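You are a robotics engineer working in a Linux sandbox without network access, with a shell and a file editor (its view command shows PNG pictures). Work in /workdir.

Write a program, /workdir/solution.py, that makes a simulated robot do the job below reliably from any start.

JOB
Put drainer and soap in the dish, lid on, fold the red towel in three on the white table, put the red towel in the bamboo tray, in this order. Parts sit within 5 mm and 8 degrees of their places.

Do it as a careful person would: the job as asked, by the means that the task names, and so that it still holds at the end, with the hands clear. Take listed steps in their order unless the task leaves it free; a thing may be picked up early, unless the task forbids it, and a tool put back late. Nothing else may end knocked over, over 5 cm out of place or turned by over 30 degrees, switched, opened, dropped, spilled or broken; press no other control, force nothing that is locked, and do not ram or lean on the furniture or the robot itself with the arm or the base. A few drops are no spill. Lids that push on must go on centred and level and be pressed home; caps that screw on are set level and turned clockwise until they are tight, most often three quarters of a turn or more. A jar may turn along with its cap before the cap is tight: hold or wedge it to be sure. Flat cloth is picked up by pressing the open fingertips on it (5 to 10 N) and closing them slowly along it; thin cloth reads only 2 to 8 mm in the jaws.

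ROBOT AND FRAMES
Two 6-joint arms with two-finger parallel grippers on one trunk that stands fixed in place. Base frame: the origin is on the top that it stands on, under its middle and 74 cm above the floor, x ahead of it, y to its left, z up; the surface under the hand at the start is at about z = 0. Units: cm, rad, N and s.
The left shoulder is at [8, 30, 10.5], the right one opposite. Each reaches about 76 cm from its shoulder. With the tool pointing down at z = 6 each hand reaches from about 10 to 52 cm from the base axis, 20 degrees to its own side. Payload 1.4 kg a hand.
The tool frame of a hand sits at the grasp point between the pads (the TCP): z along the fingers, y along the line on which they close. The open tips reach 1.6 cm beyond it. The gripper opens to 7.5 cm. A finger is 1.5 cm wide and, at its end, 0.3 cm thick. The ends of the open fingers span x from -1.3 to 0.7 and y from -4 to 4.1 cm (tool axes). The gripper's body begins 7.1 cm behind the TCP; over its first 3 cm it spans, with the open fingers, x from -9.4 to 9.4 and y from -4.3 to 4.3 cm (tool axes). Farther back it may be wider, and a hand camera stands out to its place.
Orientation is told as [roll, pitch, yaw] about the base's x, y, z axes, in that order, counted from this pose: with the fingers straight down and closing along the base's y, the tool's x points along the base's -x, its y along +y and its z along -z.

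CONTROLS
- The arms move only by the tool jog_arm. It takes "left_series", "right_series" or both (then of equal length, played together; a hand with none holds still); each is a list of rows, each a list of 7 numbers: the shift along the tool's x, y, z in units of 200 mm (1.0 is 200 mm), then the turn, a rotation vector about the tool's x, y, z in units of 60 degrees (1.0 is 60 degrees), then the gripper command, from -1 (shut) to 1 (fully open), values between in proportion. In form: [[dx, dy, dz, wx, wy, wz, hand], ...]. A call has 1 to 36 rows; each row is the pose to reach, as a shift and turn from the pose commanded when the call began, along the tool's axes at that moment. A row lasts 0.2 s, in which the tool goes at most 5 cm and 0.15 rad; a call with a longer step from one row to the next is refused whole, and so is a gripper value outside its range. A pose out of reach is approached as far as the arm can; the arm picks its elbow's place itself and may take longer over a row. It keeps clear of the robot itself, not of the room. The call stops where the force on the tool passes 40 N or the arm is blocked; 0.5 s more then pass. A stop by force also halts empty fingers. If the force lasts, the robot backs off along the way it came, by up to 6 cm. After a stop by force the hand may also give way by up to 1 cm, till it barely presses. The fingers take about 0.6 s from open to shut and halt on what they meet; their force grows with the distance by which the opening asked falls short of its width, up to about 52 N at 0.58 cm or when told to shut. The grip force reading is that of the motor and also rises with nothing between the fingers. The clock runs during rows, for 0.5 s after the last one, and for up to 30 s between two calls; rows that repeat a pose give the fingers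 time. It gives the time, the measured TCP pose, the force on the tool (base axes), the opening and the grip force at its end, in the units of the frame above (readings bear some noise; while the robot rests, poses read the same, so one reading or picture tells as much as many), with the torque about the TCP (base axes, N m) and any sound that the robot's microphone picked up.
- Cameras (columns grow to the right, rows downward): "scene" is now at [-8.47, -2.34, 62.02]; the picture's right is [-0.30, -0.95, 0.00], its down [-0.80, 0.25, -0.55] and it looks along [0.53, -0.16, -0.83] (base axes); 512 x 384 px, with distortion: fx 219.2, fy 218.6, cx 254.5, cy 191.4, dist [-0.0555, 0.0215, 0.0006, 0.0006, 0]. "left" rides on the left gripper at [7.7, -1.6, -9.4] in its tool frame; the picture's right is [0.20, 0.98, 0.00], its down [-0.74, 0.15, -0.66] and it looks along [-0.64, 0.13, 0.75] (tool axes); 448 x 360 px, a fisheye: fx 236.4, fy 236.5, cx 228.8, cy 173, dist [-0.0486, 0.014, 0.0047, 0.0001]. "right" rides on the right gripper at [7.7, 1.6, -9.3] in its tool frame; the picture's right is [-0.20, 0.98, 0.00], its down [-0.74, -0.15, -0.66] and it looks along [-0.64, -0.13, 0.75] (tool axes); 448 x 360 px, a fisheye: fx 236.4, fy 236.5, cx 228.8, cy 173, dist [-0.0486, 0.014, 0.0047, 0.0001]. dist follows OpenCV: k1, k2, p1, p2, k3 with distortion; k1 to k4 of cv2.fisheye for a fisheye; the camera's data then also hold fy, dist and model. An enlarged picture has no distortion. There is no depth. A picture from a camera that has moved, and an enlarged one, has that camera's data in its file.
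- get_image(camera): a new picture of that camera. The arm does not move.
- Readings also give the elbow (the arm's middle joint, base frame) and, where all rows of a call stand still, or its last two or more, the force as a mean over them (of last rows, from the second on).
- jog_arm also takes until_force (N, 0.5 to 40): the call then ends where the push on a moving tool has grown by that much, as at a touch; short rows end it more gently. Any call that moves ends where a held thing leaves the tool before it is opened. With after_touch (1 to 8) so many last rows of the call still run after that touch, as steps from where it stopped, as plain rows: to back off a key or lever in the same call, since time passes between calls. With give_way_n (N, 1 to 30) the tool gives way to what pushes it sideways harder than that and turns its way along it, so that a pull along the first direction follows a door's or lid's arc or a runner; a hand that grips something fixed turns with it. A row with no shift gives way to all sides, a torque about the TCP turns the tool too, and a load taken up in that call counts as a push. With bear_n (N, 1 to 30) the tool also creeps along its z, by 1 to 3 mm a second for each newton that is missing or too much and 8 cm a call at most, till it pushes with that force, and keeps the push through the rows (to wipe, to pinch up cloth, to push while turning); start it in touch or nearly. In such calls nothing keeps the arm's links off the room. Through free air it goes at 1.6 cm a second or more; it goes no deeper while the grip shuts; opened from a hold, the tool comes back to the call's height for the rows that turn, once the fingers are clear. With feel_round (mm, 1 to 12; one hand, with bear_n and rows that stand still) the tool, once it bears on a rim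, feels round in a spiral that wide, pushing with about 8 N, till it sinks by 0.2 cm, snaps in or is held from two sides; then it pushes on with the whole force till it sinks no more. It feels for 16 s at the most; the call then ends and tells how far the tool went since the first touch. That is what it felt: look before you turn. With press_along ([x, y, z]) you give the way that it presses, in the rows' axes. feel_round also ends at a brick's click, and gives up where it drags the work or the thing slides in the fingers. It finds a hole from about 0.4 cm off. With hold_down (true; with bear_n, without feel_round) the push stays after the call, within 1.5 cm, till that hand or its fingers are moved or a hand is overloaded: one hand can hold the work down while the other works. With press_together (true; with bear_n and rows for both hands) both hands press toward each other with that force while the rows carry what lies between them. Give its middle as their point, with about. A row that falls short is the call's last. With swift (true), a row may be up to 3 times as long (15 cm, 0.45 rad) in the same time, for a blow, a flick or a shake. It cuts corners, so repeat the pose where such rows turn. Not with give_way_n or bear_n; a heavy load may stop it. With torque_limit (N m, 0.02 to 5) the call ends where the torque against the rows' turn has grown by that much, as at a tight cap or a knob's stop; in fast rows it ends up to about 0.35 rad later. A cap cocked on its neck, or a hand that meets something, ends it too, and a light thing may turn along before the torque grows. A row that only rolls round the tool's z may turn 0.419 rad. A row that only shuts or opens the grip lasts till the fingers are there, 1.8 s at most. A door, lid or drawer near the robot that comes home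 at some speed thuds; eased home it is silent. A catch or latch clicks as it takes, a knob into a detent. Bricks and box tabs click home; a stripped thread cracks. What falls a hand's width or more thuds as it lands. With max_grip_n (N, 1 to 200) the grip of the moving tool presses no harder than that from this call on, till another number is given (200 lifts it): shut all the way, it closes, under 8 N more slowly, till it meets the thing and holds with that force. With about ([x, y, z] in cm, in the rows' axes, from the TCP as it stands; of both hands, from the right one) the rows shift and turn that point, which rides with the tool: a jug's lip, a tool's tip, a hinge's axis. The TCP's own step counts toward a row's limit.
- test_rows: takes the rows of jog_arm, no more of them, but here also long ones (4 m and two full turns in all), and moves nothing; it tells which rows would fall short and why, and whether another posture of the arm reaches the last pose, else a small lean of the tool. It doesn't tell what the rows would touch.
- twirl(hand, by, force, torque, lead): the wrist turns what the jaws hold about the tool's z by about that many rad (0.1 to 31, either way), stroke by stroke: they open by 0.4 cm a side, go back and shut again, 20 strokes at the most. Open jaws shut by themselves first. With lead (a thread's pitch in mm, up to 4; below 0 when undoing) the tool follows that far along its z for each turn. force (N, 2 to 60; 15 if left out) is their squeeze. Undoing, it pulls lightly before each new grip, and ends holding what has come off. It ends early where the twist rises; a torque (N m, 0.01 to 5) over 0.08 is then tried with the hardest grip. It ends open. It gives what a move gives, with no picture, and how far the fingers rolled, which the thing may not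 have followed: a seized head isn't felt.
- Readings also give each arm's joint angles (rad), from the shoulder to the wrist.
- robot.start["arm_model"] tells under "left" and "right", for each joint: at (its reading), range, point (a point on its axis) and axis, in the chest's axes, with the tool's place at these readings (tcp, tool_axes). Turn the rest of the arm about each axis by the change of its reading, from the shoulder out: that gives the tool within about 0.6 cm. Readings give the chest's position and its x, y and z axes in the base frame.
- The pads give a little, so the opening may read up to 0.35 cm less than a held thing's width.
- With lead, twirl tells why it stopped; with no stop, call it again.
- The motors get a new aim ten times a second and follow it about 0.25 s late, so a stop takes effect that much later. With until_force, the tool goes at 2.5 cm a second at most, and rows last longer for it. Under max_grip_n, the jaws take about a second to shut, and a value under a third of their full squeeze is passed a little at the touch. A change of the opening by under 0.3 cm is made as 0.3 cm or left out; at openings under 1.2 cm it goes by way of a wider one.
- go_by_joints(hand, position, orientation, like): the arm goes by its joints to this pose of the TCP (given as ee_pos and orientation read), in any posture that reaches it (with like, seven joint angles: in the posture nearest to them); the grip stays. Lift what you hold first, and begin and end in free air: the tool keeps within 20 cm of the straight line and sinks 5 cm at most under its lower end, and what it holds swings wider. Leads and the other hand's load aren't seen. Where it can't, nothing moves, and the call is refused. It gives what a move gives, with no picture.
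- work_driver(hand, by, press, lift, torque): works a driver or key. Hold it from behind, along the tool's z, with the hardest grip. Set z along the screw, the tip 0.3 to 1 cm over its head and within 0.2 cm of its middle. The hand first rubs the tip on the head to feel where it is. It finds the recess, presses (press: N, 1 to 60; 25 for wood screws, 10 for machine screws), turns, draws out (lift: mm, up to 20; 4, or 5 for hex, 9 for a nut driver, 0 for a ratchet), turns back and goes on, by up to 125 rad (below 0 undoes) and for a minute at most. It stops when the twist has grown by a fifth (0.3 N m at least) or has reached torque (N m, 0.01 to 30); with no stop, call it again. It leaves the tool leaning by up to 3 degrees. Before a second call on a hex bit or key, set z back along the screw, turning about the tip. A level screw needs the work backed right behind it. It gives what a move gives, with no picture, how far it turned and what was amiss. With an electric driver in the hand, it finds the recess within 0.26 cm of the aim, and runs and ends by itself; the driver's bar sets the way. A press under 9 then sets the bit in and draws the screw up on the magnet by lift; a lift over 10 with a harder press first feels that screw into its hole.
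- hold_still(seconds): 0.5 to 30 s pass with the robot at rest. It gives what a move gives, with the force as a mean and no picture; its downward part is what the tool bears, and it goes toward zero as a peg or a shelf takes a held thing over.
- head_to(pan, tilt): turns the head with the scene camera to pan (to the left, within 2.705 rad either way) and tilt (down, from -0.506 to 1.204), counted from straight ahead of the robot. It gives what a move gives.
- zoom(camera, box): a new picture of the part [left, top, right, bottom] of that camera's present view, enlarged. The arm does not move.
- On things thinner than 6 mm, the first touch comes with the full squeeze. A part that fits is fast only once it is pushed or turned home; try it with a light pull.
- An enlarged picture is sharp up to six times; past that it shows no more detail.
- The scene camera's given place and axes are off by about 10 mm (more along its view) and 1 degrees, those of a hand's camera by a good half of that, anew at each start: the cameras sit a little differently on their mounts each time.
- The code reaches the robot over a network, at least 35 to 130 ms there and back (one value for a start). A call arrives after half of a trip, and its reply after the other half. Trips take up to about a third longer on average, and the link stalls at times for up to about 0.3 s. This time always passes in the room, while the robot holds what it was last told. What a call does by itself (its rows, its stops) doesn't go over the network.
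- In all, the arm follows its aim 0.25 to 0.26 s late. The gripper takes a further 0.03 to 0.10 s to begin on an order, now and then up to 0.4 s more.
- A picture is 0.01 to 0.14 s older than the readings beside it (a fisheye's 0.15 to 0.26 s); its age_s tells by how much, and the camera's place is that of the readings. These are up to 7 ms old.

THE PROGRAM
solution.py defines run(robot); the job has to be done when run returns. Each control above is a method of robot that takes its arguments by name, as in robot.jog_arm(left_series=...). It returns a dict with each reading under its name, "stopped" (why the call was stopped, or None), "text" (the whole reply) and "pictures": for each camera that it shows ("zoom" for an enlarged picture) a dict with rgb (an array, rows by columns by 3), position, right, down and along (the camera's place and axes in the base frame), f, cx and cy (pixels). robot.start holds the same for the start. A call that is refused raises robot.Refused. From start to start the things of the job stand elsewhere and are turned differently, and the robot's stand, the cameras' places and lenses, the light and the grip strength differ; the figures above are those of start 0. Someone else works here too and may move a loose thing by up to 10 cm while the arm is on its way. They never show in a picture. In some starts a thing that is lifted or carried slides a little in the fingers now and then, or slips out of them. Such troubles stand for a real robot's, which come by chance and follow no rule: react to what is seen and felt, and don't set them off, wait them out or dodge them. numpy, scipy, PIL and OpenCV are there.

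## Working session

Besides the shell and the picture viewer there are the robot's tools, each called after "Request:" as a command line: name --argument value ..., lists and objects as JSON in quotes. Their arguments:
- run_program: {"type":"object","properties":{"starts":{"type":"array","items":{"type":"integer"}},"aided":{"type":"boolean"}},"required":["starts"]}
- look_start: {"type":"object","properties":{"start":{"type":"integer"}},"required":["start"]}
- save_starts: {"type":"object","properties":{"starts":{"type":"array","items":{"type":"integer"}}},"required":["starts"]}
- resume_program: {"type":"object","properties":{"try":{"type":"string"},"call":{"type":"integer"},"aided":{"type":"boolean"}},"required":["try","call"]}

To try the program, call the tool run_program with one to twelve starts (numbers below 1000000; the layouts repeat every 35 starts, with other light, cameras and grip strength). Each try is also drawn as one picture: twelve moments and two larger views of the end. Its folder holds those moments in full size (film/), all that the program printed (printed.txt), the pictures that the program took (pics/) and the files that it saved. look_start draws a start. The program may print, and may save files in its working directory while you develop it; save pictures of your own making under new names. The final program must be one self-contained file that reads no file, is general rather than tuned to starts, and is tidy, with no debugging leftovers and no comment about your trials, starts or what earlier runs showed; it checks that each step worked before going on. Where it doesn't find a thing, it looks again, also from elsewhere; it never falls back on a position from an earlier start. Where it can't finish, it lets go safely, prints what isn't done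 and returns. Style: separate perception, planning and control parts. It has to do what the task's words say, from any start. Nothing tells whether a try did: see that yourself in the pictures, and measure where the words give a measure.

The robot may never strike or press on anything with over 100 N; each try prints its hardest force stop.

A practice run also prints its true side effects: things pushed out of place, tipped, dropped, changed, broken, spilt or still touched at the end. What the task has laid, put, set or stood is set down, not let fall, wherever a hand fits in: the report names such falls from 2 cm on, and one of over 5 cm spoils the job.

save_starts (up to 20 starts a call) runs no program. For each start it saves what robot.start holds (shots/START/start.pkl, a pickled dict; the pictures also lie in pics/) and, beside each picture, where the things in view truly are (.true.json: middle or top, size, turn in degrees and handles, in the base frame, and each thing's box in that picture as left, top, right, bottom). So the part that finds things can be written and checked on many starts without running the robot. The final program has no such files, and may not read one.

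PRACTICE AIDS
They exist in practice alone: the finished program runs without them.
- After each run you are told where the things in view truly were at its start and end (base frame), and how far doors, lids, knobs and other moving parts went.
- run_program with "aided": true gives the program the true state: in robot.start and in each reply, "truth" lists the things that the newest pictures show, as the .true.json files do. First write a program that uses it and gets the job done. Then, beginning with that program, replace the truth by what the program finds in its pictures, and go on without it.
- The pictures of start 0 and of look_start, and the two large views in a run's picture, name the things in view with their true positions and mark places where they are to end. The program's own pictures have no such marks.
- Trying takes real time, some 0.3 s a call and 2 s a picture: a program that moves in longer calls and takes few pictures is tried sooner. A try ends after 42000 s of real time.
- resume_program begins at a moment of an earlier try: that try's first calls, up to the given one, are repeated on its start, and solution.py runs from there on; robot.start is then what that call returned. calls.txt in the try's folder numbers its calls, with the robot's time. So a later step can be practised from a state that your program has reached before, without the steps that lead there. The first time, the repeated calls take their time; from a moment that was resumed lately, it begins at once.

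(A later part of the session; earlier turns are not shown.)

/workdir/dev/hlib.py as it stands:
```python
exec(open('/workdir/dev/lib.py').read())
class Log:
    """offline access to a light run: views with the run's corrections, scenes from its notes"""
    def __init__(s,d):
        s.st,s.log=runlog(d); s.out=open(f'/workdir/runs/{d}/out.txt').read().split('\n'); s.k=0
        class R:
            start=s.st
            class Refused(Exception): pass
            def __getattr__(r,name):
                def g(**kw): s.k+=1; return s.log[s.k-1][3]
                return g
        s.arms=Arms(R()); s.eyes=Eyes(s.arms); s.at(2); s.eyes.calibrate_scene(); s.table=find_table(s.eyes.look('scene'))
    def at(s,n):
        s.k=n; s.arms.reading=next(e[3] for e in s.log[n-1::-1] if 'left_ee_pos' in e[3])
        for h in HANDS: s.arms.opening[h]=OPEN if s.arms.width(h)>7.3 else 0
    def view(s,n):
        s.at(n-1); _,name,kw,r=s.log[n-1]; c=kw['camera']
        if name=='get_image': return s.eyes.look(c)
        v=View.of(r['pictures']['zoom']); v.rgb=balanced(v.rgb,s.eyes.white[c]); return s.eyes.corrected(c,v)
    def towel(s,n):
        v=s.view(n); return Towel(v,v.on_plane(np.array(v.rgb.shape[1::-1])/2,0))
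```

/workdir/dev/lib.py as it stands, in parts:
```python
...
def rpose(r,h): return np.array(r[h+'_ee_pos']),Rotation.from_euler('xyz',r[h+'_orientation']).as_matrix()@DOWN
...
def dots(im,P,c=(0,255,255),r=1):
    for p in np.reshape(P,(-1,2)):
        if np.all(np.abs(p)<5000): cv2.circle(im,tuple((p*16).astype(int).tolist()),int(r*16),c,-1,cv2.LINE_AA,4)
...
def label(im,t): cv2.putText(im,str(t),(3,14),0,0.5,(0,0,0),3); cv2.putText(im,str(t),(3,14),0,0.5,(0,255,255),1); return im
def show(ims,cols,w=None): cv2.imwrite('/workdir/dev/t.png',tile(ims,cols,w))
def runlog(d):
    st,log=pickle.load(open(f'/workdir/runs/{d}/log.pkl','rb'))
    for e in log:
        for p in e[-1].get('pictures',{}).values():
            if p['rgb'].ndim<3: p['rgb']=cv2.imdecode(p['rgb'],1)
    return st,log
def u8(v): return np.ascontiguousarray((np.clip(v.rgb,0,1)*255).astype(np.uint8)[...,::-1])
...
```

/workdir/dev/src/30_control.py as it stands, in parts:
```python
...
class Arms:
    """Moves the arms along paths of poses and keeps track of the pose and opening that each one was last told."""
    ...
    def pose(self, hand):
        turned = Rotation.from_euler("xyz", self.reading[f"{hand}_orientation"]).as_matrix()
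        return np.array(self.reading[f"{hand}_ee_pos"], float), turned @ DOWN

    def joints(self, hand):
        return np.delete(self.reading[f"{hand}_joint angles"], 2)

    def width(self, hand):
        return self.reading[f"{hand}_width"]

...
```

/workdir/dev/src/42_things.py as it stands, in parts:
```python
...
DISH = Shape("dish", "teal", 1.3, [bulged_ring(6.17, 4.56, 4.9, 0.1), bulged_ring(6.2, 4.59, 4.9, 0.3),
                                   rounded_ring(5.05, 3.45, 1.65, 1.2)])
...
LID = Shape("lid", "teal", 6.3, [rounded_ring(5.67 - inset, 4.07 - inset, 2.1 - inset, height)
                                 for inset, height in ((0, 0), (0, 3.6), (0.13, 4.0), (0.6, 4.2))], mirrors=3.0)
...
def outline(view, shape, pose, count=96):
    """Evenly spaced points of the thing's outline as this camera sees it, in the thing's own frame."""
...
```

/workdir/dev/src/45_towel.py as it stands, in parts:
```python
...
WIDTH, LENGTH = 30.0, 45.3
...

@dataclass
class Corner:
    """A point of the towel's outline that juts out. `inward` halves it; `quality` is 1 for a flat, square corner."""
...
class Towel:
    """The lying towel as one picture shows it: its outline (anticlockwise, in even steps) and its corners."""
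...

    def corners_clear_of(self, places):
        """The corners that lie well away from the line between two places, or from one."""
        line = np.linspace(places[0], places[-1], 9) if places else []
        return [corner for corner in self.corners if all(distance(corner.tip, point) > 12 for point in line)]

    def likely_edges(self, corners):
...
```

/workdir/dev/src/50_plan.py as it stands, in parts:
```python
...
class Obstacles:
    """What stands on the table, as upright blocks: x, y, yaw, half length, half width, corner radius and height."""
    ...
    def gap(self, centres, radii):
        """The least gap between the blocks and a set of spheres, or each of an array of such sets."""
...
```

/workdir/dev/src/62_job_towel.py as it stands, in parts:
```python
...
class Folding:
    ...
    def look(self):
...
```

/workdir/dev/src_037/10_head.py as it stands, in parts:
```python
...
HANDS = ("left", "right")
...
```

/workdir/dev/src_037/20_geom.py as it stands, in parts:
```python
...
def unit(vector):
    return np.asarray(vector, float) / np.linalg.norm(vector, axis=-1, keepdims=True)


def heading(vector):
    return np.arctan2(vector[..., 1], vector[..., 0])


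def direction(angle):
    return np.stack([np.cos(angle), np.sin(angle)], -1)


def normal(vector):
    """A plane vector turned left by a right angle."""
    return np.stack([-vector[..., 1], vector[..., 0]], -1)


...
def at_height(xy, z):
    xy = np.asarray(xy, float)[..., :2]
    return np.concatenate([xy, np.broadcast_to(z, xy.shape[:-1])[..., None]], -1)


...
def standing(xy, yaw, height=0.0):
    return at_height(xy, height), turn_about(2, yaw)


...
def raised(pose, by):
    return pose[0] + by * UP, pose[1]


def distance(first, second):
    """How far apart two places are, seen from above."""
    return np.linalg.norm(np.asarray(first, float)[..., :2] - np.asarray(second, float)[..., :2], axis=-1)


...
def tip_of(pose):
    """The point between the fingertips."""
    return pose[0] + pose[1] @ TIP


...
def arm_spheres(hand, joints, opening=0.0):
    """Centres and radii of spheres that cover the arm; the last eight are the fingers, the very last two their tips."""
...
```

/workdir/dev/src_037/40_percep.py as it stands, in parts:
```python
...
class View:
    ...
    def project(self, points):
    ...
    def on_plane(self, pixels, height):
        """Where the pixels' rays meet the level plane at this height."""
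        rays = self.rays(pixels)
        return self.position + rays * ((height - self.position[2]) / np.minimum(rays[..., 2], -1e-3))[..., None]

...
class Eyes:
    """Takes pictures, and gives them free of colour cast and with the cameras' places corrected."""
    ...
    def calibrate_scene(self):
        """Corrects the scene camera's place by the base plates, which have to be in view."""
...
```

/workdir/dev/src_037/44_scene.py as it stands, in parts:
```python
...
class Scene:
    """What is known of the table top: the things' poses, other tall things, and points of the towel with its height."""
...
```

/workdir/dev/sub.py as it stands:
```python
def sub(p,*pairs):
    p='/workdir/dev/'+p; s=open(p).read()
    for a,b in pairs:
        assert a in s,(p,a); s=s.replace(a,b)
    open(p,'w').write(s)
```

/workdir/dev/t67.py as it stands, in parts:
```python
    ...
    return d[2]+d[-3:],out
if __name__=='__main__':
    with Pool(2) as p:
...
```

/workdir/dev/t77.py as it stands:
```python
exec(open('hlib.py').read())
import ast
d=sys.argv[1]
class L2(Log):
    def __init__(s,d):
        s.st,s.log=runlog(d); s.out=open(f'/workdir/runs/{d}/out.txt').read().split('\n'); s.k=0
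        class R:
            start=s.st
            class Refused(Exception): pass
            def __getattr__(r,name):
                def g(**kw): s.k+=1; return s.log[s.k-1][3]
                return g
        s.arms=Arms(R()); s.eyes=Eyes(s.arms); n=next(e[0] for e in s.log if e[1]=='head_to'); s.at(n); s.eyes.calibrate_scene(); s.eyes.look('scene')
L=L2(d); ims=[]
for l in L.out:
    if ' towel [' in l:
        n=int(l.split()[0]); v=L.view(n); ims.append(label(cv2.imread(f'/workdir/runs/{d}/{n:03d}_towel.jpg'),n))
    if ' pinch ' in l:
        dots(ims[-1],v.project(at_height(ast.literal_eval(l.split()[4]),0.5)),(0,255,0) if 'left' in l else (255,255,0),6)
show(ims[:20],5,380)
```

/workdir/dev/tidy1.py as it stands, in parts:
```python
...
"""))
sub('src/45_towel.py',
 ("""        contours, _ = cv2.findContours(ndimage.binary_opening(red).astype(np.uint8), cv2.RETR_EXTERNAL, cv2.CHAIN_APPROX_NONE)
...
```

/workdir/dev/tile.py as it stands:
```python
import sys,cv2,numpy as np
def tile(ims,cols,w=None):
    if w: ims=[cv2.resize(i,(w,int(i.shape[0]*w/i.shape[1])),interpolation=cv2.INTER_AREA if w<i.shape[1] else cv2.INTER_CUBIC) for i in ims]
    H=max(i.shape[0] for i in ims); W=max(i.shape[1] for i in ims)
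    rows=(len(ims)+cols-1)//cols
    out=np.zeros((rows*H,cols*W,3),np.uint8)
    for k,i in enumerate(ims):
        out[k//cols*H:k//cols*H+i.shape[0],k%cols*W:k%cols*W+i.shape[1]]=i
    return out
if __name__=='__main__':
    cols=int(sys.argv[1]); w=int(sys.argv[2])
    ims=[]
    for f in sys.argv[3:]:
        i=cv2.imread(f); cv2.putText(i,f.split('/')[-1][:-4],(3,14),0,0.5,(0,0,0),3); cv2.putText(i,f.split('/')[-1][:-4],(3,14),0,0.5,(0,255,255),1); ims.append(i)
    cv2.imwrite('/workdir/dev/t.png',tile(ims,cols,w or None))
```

View /workdir/dev/t.png

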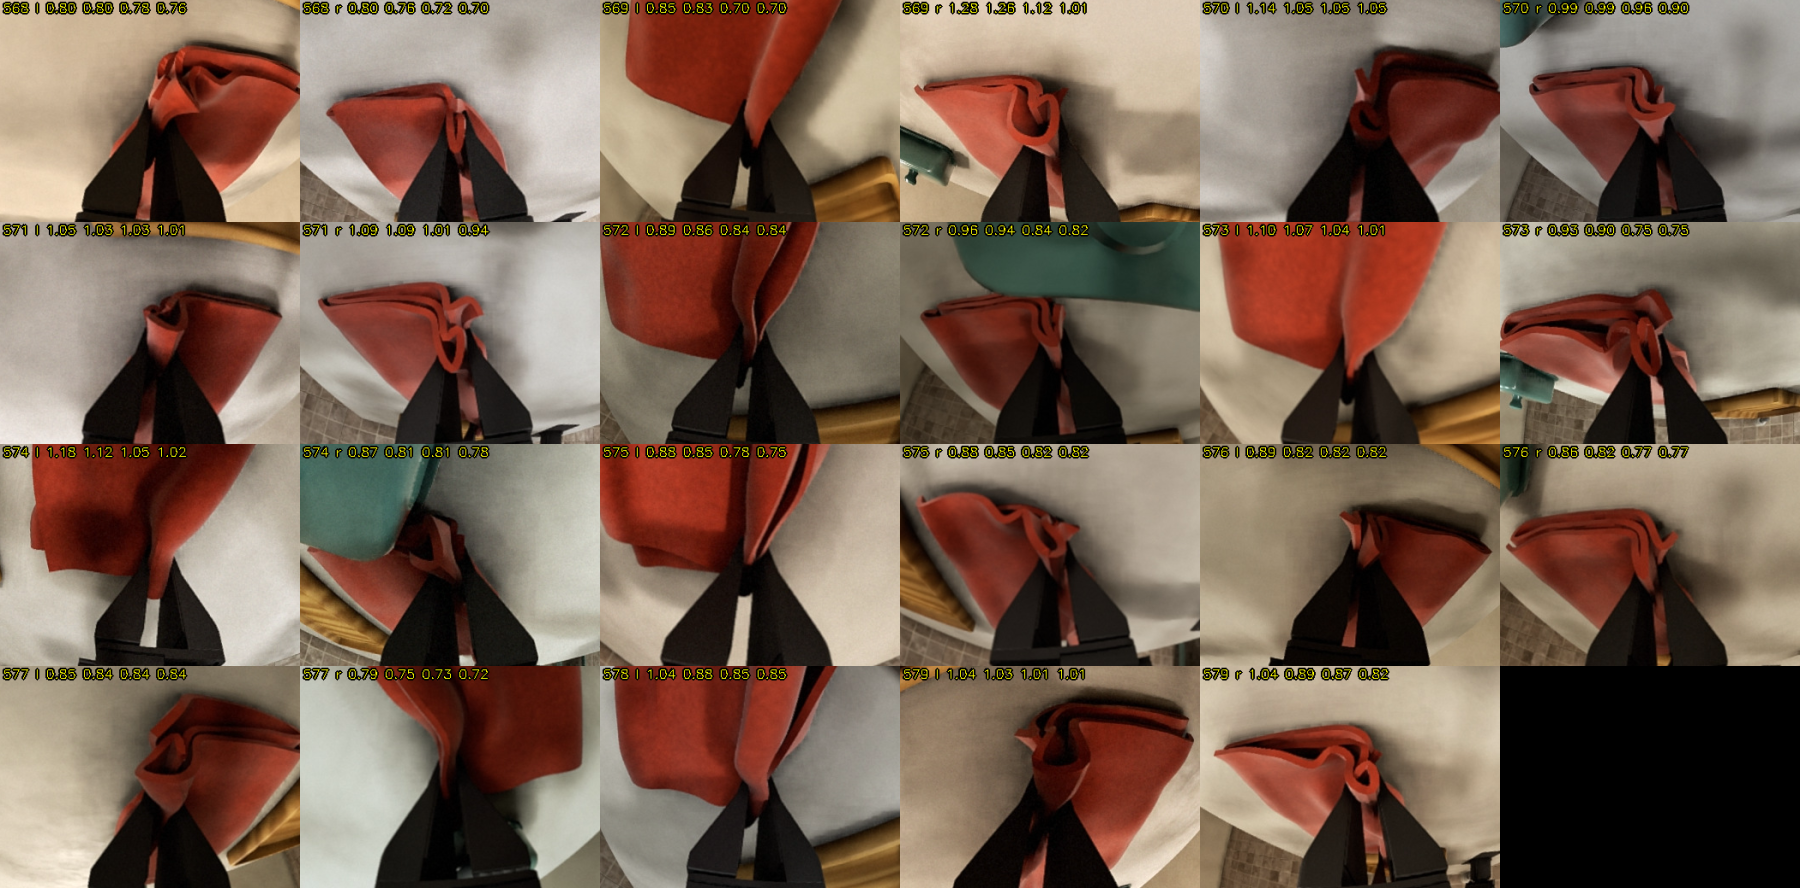

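```bash
cd /workdir/dev; grep "found lid\|found dish" ../runs/041_start575/out.txt | cut -c1-70 | tail -12; cat > t79.py <<'E'
exec(open('hlib.py').read())
L=Log('041_start577')
lid=standing(np.array([43.97,-26.4,0]),np.radians(109)); sc=Scene(L.table); sc.poses={LID:raised(lid,0.5),DISH:lid}; sc.clutter=[]; sc.cloth=np.zeros((0,3)); O=Obstacles(sc); O.blocks=O.blocks[:-1]
for n in range(199,219):
    e=L.log[n-1]
    if e[1]!='jog_arm': continue
    L.at(n); c,r=arm_spheres('right',L.arms.joints('right'),L.arms.width('right')); g=[O.gap(c[k:k+1],r[k:k+1]) for k in range(len(r))]
    print(n,tip_of(L.arms.pose('right')),L.arms.width('right'),'gap %.2f'%min(g),np.argmin(g)-len(r),e[3]['right_wrist_force'])
print([l for l in L.out if ' aimed' in l][-2:])
E
python3 t79.py; python3 t77.py 041_start570; grep "failed\|lifted\|lower edge" ../runs/041_start570/out.txt | cut -c1-150 | head -12
```

```text
63 54s/126 found lid 1.10 [17.07,-12.95,0.0]
64 54s/127 found dish 1.10 [33.31,-4.19,0.0]
66 54s/128 found dish 1.10 [33.31,-4.19,0.0]
96 86s/194 found lid 1.10 [33.5,-4.17,0.5]
97 86s/195 found dish 1.08 [33.27,-4.15,-0.0]
100 86s/198 found lid 1.10 [33.91,-4.18,0.0]
120 140s/419 found lid 1.10 [34.21,-4.44,0.0]
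145 200s/636 found lid 1.10 [34.2,-4.42,0.0]
164 227s/694 found lid 1.10 [34.21,-4.44,0.0]
187 266s/868 found lid 1.10 [34.19,-4.42,0.0]
210 291s/937 found lid 1.10 [34.21,-4.44,0.0]
214 291s/941 found lid 1.10 [33.77,-4.39,0.5]
199 [ 30.06 -30.2   43.67] 7.46 gap 25.68 -28 [0.2, -1.5, 1.6]
200 [ 37.31 -19.85   6.96] 7.46 gap 3.16 -2 [3.3, -0.7, 1.8]
201 [ 37.13 -19.79   2.84] 6.95 gap 2.35 -4 [0.5, -0.8, 1.6]
204 [ 36.6  -19.8    0.57] 6.95 gap 1.85 -5 [-0.7, -2.0, 7.9]
205 [ 37.39 -18.42   0.55] 6.95 gap 1.22 -14 [-7.7, -2.4, 0.3]
206 [ 37.41 -18.42   0.55] 6.96 gap 1.22 -14 [-4.7, -1.6, 1.1]
207 [ 37.74 -18.08   0.62] 6.96 gap 0.89 -14 [-7.7, -2.3, -0.4]
208 [ 37.66 -18.17   0.51] 6.96 gap 0.87 -14 [-6.7, -1.1, 5.6]
209 [ 38.03 -17.25   0.96] 0.79 gap 0.54 -14 [-0.6, -0.7, 7.9]
212 [ 36.3  -19.32   3.29] 0.75 gap 1.73 -4 [-0.4, 0.9, -3.9]
213 [51.91 17.08 19.24] 0.73 gap 23.73 -25 [-5.1, -5.2, -0.8]
214 [46.32  8.93  4.25] 0.72 gap 17.14 -14 [-7.6, -5.0, -2.4]
215 [43.71  4.51 10.  ] 5.96 gap 16.42 -14 [-7.3, -3.5, -4.8]
216 [ 30.18 -30.14  42.63] 7.46 gap 25.72 -28 [0.6, 2.3, 2.5]
217 [ 30.17 -30.15  42.64] 7.46 gap 25.73 -28 [-0.4, 1.9, 2.9]
['202 257s/773 aimed left [0.22,0.27] 0.77', '203 257s/773 aimed right [-0.55,0.12] 0.86']
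126 126s/308 lifted {left:0.39,right:0.39}
144 171s/482 lifted {left:0.39}
162 210s/609 lifted {left:0.39,right:0.39}
179 248s/739 lifted {right:0.51}
197 292s/925 lifted {left:0.63,right:0.39}
214 333s/1053 lifted {right:0.72}
230 370s/1172 lifted {right:0.30}
248 411s/1293 lifted {left:0.42,right:0.36}
265 453s/1440 lifted {left:0.30}
281 487s/1566 lifted {right:0.60}
299 526s/1717 lifted {left:0.42,right:0.36}
316 568s/1905 lifted {left:0.51}
```

View /workdir/dev/t.png

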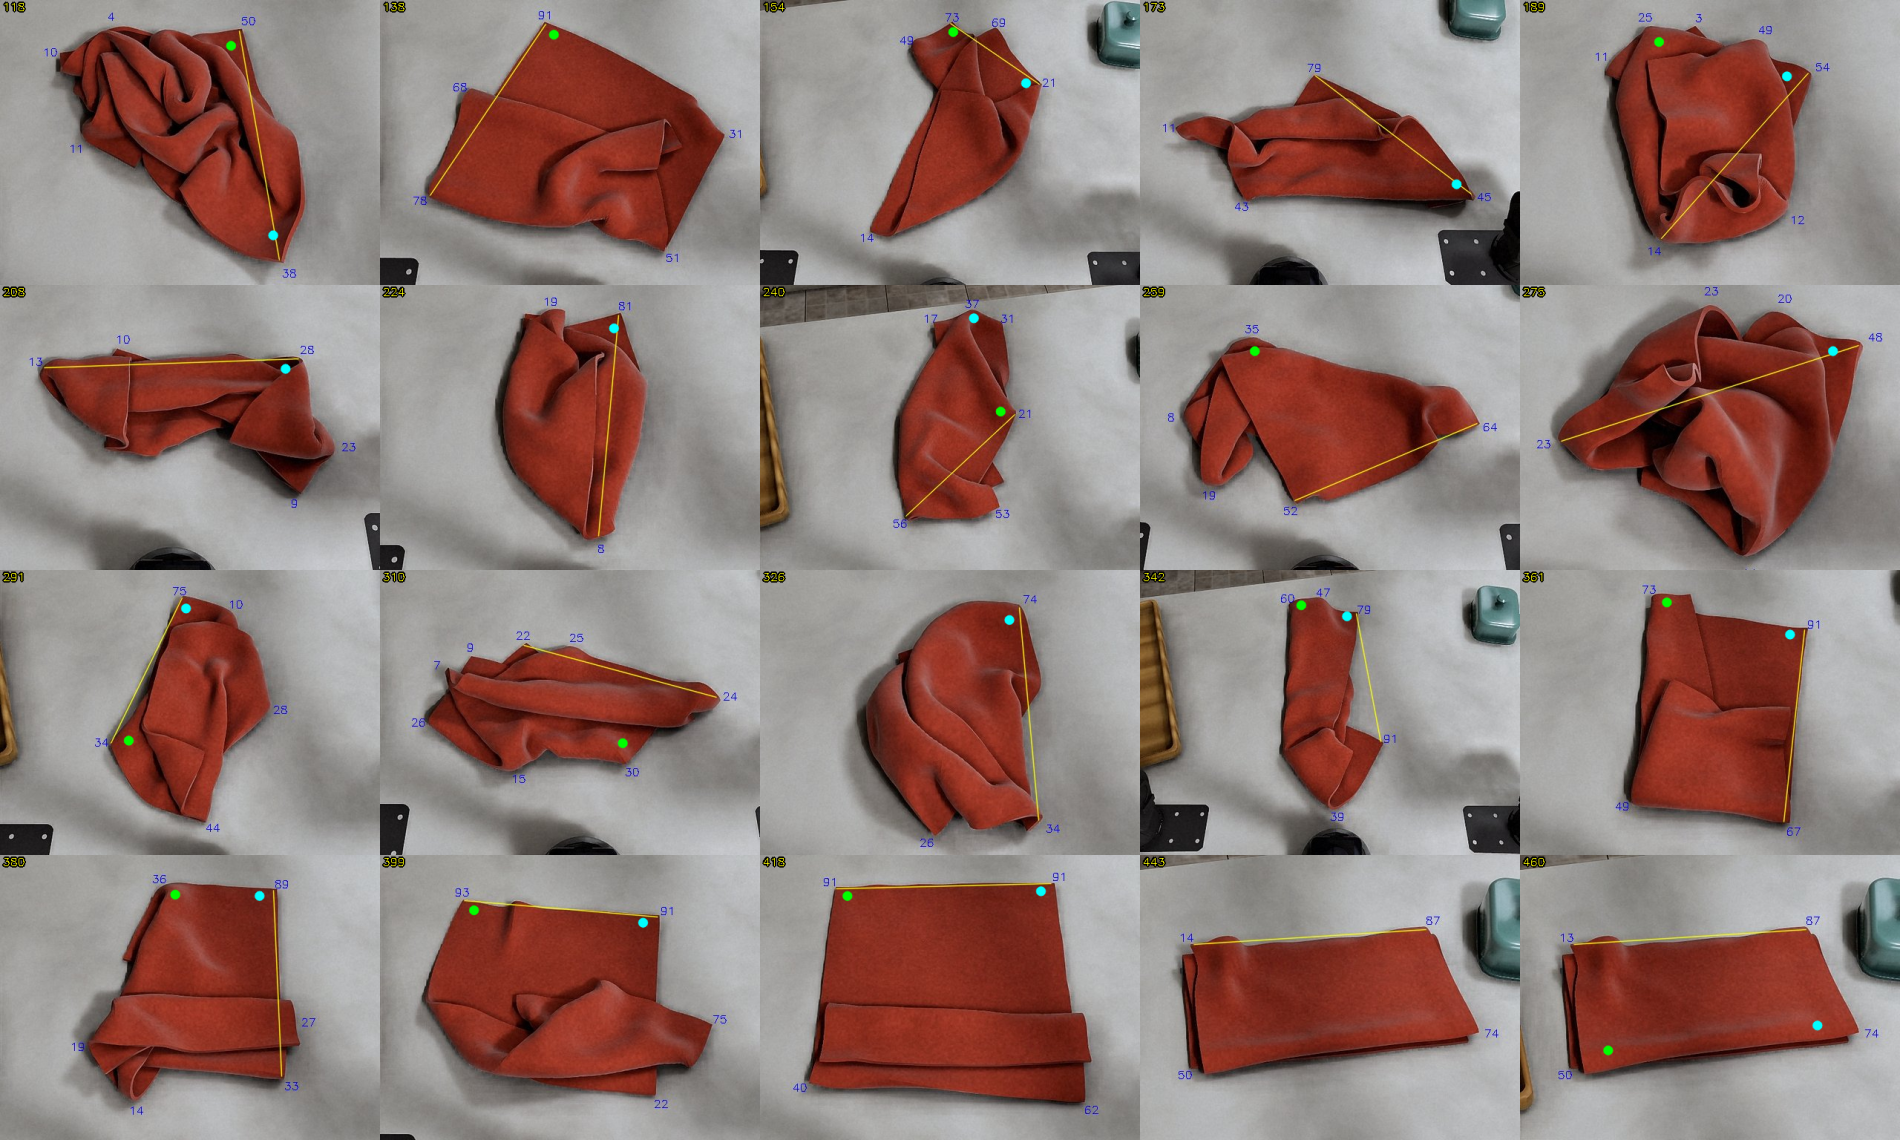

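```bash
cd /workdir/dev; cp -r src src_041; cat > s1.py <<'E'
from sub import sub
sub('src/45_towel.py',
('''    def corners_clear_of(self, places):
        """The corners that lie well away from the line between two places, or from one."""
        line = np.linspace(places[0], places[-1], 9) if places else []
        return [corner for corner in self.corners if all(distance(corner.tip, point) > 12 for point in line)]
''','''    def side_end(self, corner, way):
        """Where the outline leaves the line of a corner's side that leads anticlockwise (way 1) or clockwise (-1)."""
        points = self.outline[(corner.index + way * np.arange(len(self.outline) // 2)) % len(self.outline)] - corner.tip
        bows = np.tril(np.abs(normal(unit(points[1:])) @ points[1:].T)).max(1)
        straight = points[1:1 + np.append(bows > 1.8, True).argmax()]
        return corner.tip + straight[np.argmax(straight @ straight[len(straight) // 2])]

    def straight_sides(self, dropped):
        """Both ends of the straight sides of flat corners that may be part of a short edge, the likeliest first.

        A corner that lies far from where the towel was let go hung by a long edge, one that lies near by a short one.
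        """
        rated = []
        for corner, way in itertools.product(self.corners, (1, -1)):
            end = self.side_end(corner, way)
            length, toward = distance(corner.tip, end), heading(end - corner.tip)
            if corner.quality > 0.75 and 11 < length < WIDTH + 3:
                away = distance_from(dropped, corner.tip)
                leads_back = (away - distance_from(dropped, end)) / length
                score = 3 * corner.quality + length / WIDTH + 2 * (leads_back - 0.4) * np.sign(19 - away)
                rated.append((score, *(corner, Corner(end, toward + way * 0.75 * np.pi))[::way]))
        return [pair for _, *pair in sorted(rated, key=lambda entry: -entry[0])]
'''),
('''@dataclass
class Corner:''','''def distance_from(places, point):
    """How far a point is from the line between two places, or from one; without any, a towel's length."""
    return distance(np.linspace(places[0], places[-1], 9), point).min() if places else LENGTH


@dataclass
class Corner:'''))
E
python3 s1.py; cat > t80.py <<'E'
exec(open('hlib.py').read())
import ast
class L2(Log):
    def __init__(s,d):
        s.st,s.log=runlog(d); s.out=open(f'/workdir/runs/{d}/out.txt').read().split('\n'); s.k=0
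        class R:
            start=s.st
            class Refused(Exception): pass
            def __getattr__(r,name):
                def g(**kw): s.k+=1; return s.log[s.k-1][3]
                return g
        s.arms=Arms(R()); s.eyes=Eyes(s.arms); n=next(e[0] for e in s.log if e[1]=='head_to'); s.at(n); s.eyes.calibrate_scene(); s.eyes.look('scene')
    def dropped(s,n):
        for e in s.log[n-1::-1]:
            if e[1]=='jog_arm':
                hs=[h for h in HANDS if 0.15<e[3][h+'_width']<0.75 or (0.15<e[3][h+'_width']<1.3 and e[3][h+'_ee_pos'][2]>4)]
                if hs: return [tip_of(rpose(e[3],h)) for h in hs]
        return []
if __name__=='__main__':
  ims=[]
  for d in sys.argv[1:]:
    L=L2(d)
    for l in L.out:
      if ' towel [' in l and 'True' not in l:
        n=int(l.split()[0]); v=L.view(n); T=Towel(v,v.on_plane(np.array(v.rgb.shape[1::-1])/2,0)); D=L.dropped(n); S=T.straight_sides(D)
        if not any(c.quality>0.7 for c in T.corners): continue
        im=u8(v)
        for c in T.corners:
            p=v.project(at_height(c.tip-1.5*direction(c.inward),0.3)).astype(int); cv2.putText(im,'%d'%(c.quality*100),(int(p[0])-8,int(p[1])+4),0,0.6,(255,0,0),2)
        for k,e in enumerate(S[:2]): cv2.polylines(im,[v.project(at_height([c.tip for c in e],0.3)).astype(np.int32)],False,[(0,255,0),(0,255,255)][k],3-k,cv2.LINE_AA)
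        if D: dots(im,v.project(at_height(np.array(D),0.3)),(255,255,255),6)
        ims.append(label(im,f'{n} '+' '.join('%.0f/%.0f'%(distance(a.tip,b.tip),max(distance_from(D,a.tip),distance_from(D,b.tip))) for a,b in S[:2])))
  show(ims[:24],6,310)
E
python3 t80.py 040_start567 041_start570
```

```text
(no output)
```

View /workdir/dev/t.png

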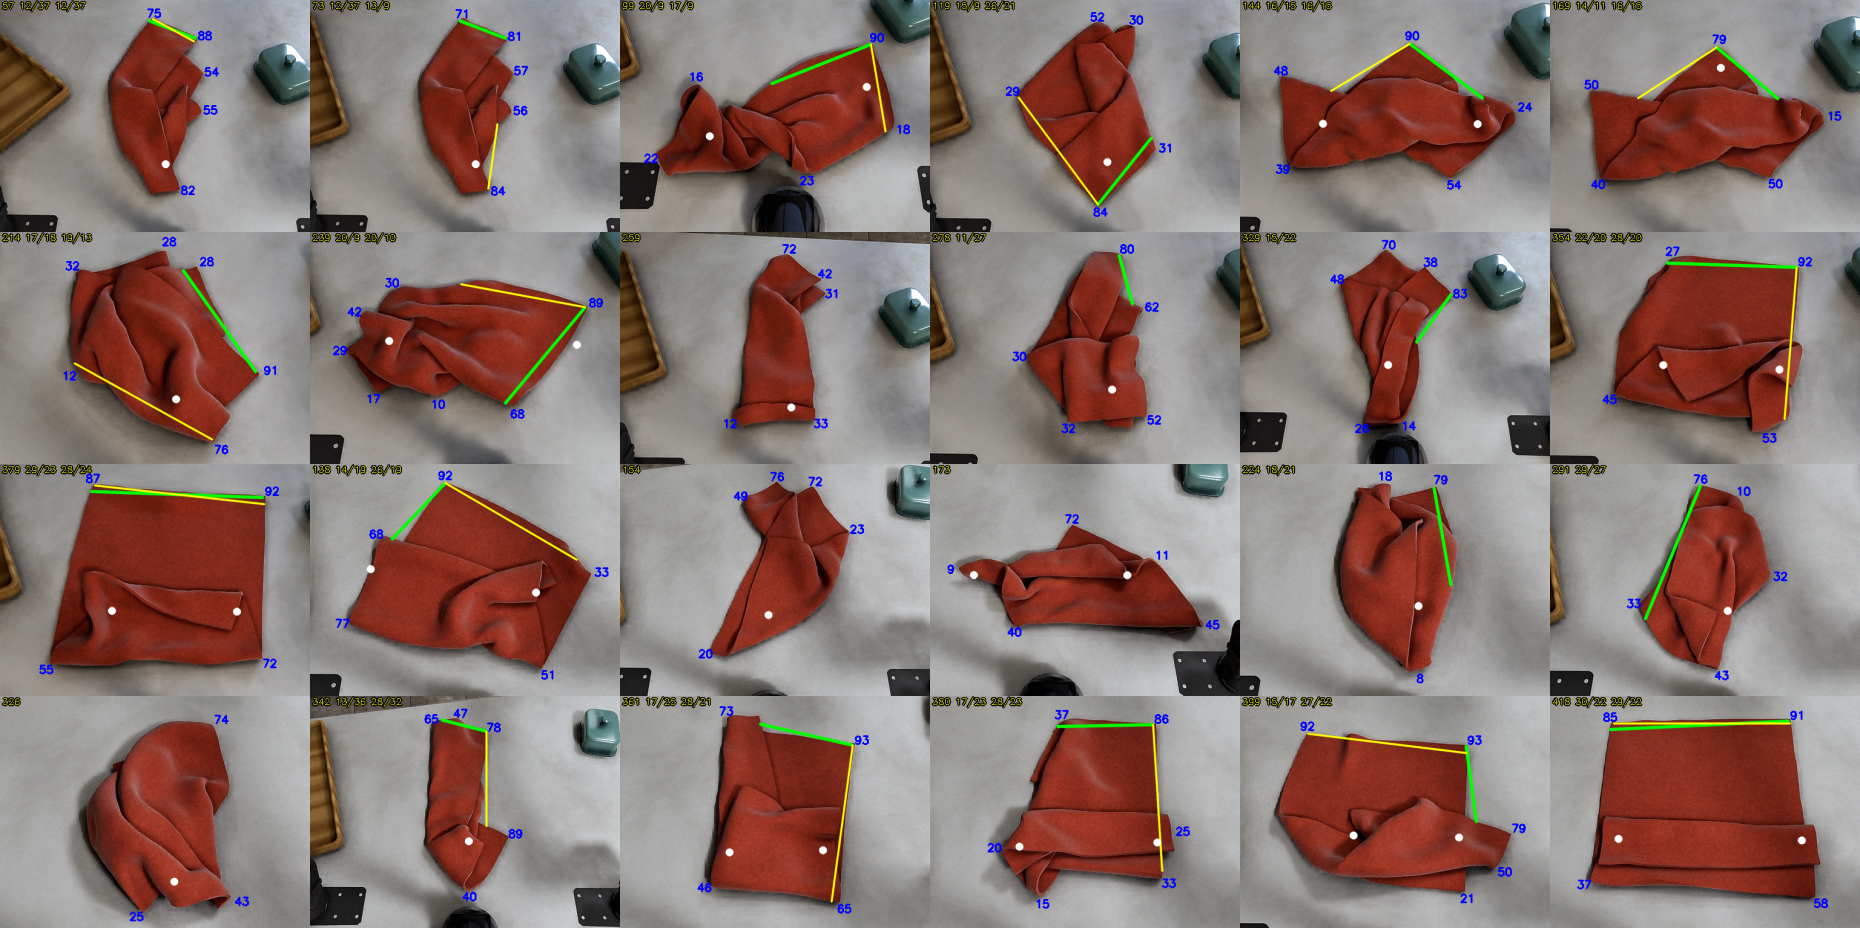

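```bash
cd /workdir/dev; cat > t81.py <<'E'
exec(open('lib.py').read())
for d in sys.argv[1:]:
    st,log=pickle.load(open(f'/workdir/runs/{d}/log.pkl','rb')); out=open(f'/workdir/runs/{d}/out.txt').read().split('\n')
    for l in out:
        if ' lifted ' in l and 'left' in l and 'right' in l:
            n=int(l.split()[0]); s=f'{n}: '
            for e in log[n-1:n+3]:
                if e[1]!='jog_arm': continue
                r=e[3]; a,b=(tip_of(rpose(r,h)) for h in HANDS); u=unit(a-b)
                s+=f' d{np.linalg.norm(a-b):.1f} F{-u@r["left_wrist_force"]:.0f},{u@r["right_wrist_force"]:.0f} w{r["left_width"]:.2f},{r["right_width"]:.2f} |'
            print(s)
E
python3 t81.py 040_start567 041_start570
```

```text
83:  d18.5 F-1,11 w0.72,0.49 | d26.9 F1,-1 w0.66,0.49 |
129:  d20.9 F3,-2 w0.55,0.51 | d24.5 F1,3 w0.54,0.48 |
179:  d20.1 F1,-0 w0.43,0.49 | d27.8 F1,-3 w0.42,0.48 |
224:  d10.6 F-1,-1 w0.43,0.28 | d28.0 F1,1 w0.42,0.25 |
288:  d22.5 F-2,3 w0.00,0.43 | d22.3 F0,3 w4.77,0.43 |
339:  d14.3 F5,-4 w0.49,0.42 | d17.7 F13,10 w0.44,0.36 |
364:  d15.8 F-1,-4 w0.24,0.41 | d18.5 F13,15 w0.23,0.40 |
389:  d24.1 F1,-4 w0.39,0.26 | d25.3 F-2,1 w0.37,0.26 |
443:  d23.3 F-0,-1 w0.82,1.01 | d23.2 F4,2 w0.82,0.99 |
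126:  d24.0 F4,-1 w0.39,0.39 | d25.8 F1,-2 w0.39,0.39 | d25.7 F-2,-0 w0.39,0.39 | d26.4 F2,-0 w0.39,0.39 |
162:  d17.6 F3,-1 w0.39,0.39 | d27.5 F-0,-3 w0.36,0.39 | d27.4 F1,3 w0.36,0.39 | d28.4 F1,1 w0.36,0.39 |
197:  d14.9 F-0,-3 w0.63,0.39 | d27.9 F3,2 w0.60,0.39 | d27.9 F1,-2 w0.48,0.36 | d27.9 F2,2 w0.45,0.30 |
248:  d22.6 F-1,2 w0.42,0.36 | d26.9 F-5,-3 w0.42,0.33 | d26.9 F5,4 w0.42,0.33 | d27.1 F1,2 w0.42,0.33 |
299:  d24.0 F1,1 w0.42,0.36 | d27.5 F0,-4 w0.42,0.36 | d28.0 F1,-1 w0.42,0.36 | d28.1 F1,4 w0.42,0.36 |
350:  d10.9 F1,-2 w0.42,0.36 | d14.1 F17,21 w0.39,0.36 | d14.2 F16,16 w0.39,0.36 | d13.9 F22,24 w0.39,0.33 |
369:  d18.0 F0,-3 w0.45,0.39 | d20.6 F8,8 w0.42,0.39 | d20.6 F5,9 w0.42,0.39 | d20.4 F8,9 w0.42,0.39 |
388:  d12.8 F1,-0 w0.45,0.45 | d15.7 F19,19 w0.45,0.45 | d15.7 F12,16 w0.42,0.45 | d15.7 F22,21 w0.42,0.42 |
407:  d24.0 F1,-2 w0.39,0.39 | d26.3 F-1,4 w0.39,0.39 | d26.6 F2,6 w0.39,0.39 | d26.1 F4,5 w0.39,0.39 |
426:  d27.1 F-0,-2 w0.27,0.39 | d25.7 F-2,-2 w0.24,0.39 | d26.8 F1,2 w0.24,0.39 |
474:  d23.0 F-1,0 w1.05,0.99 | d22.7 F1,-5 w1.05,0.96 | d23.0 F-0,0 w1.05,0.90 | d24.7 F-0,2 w5.97,6.03 |
```

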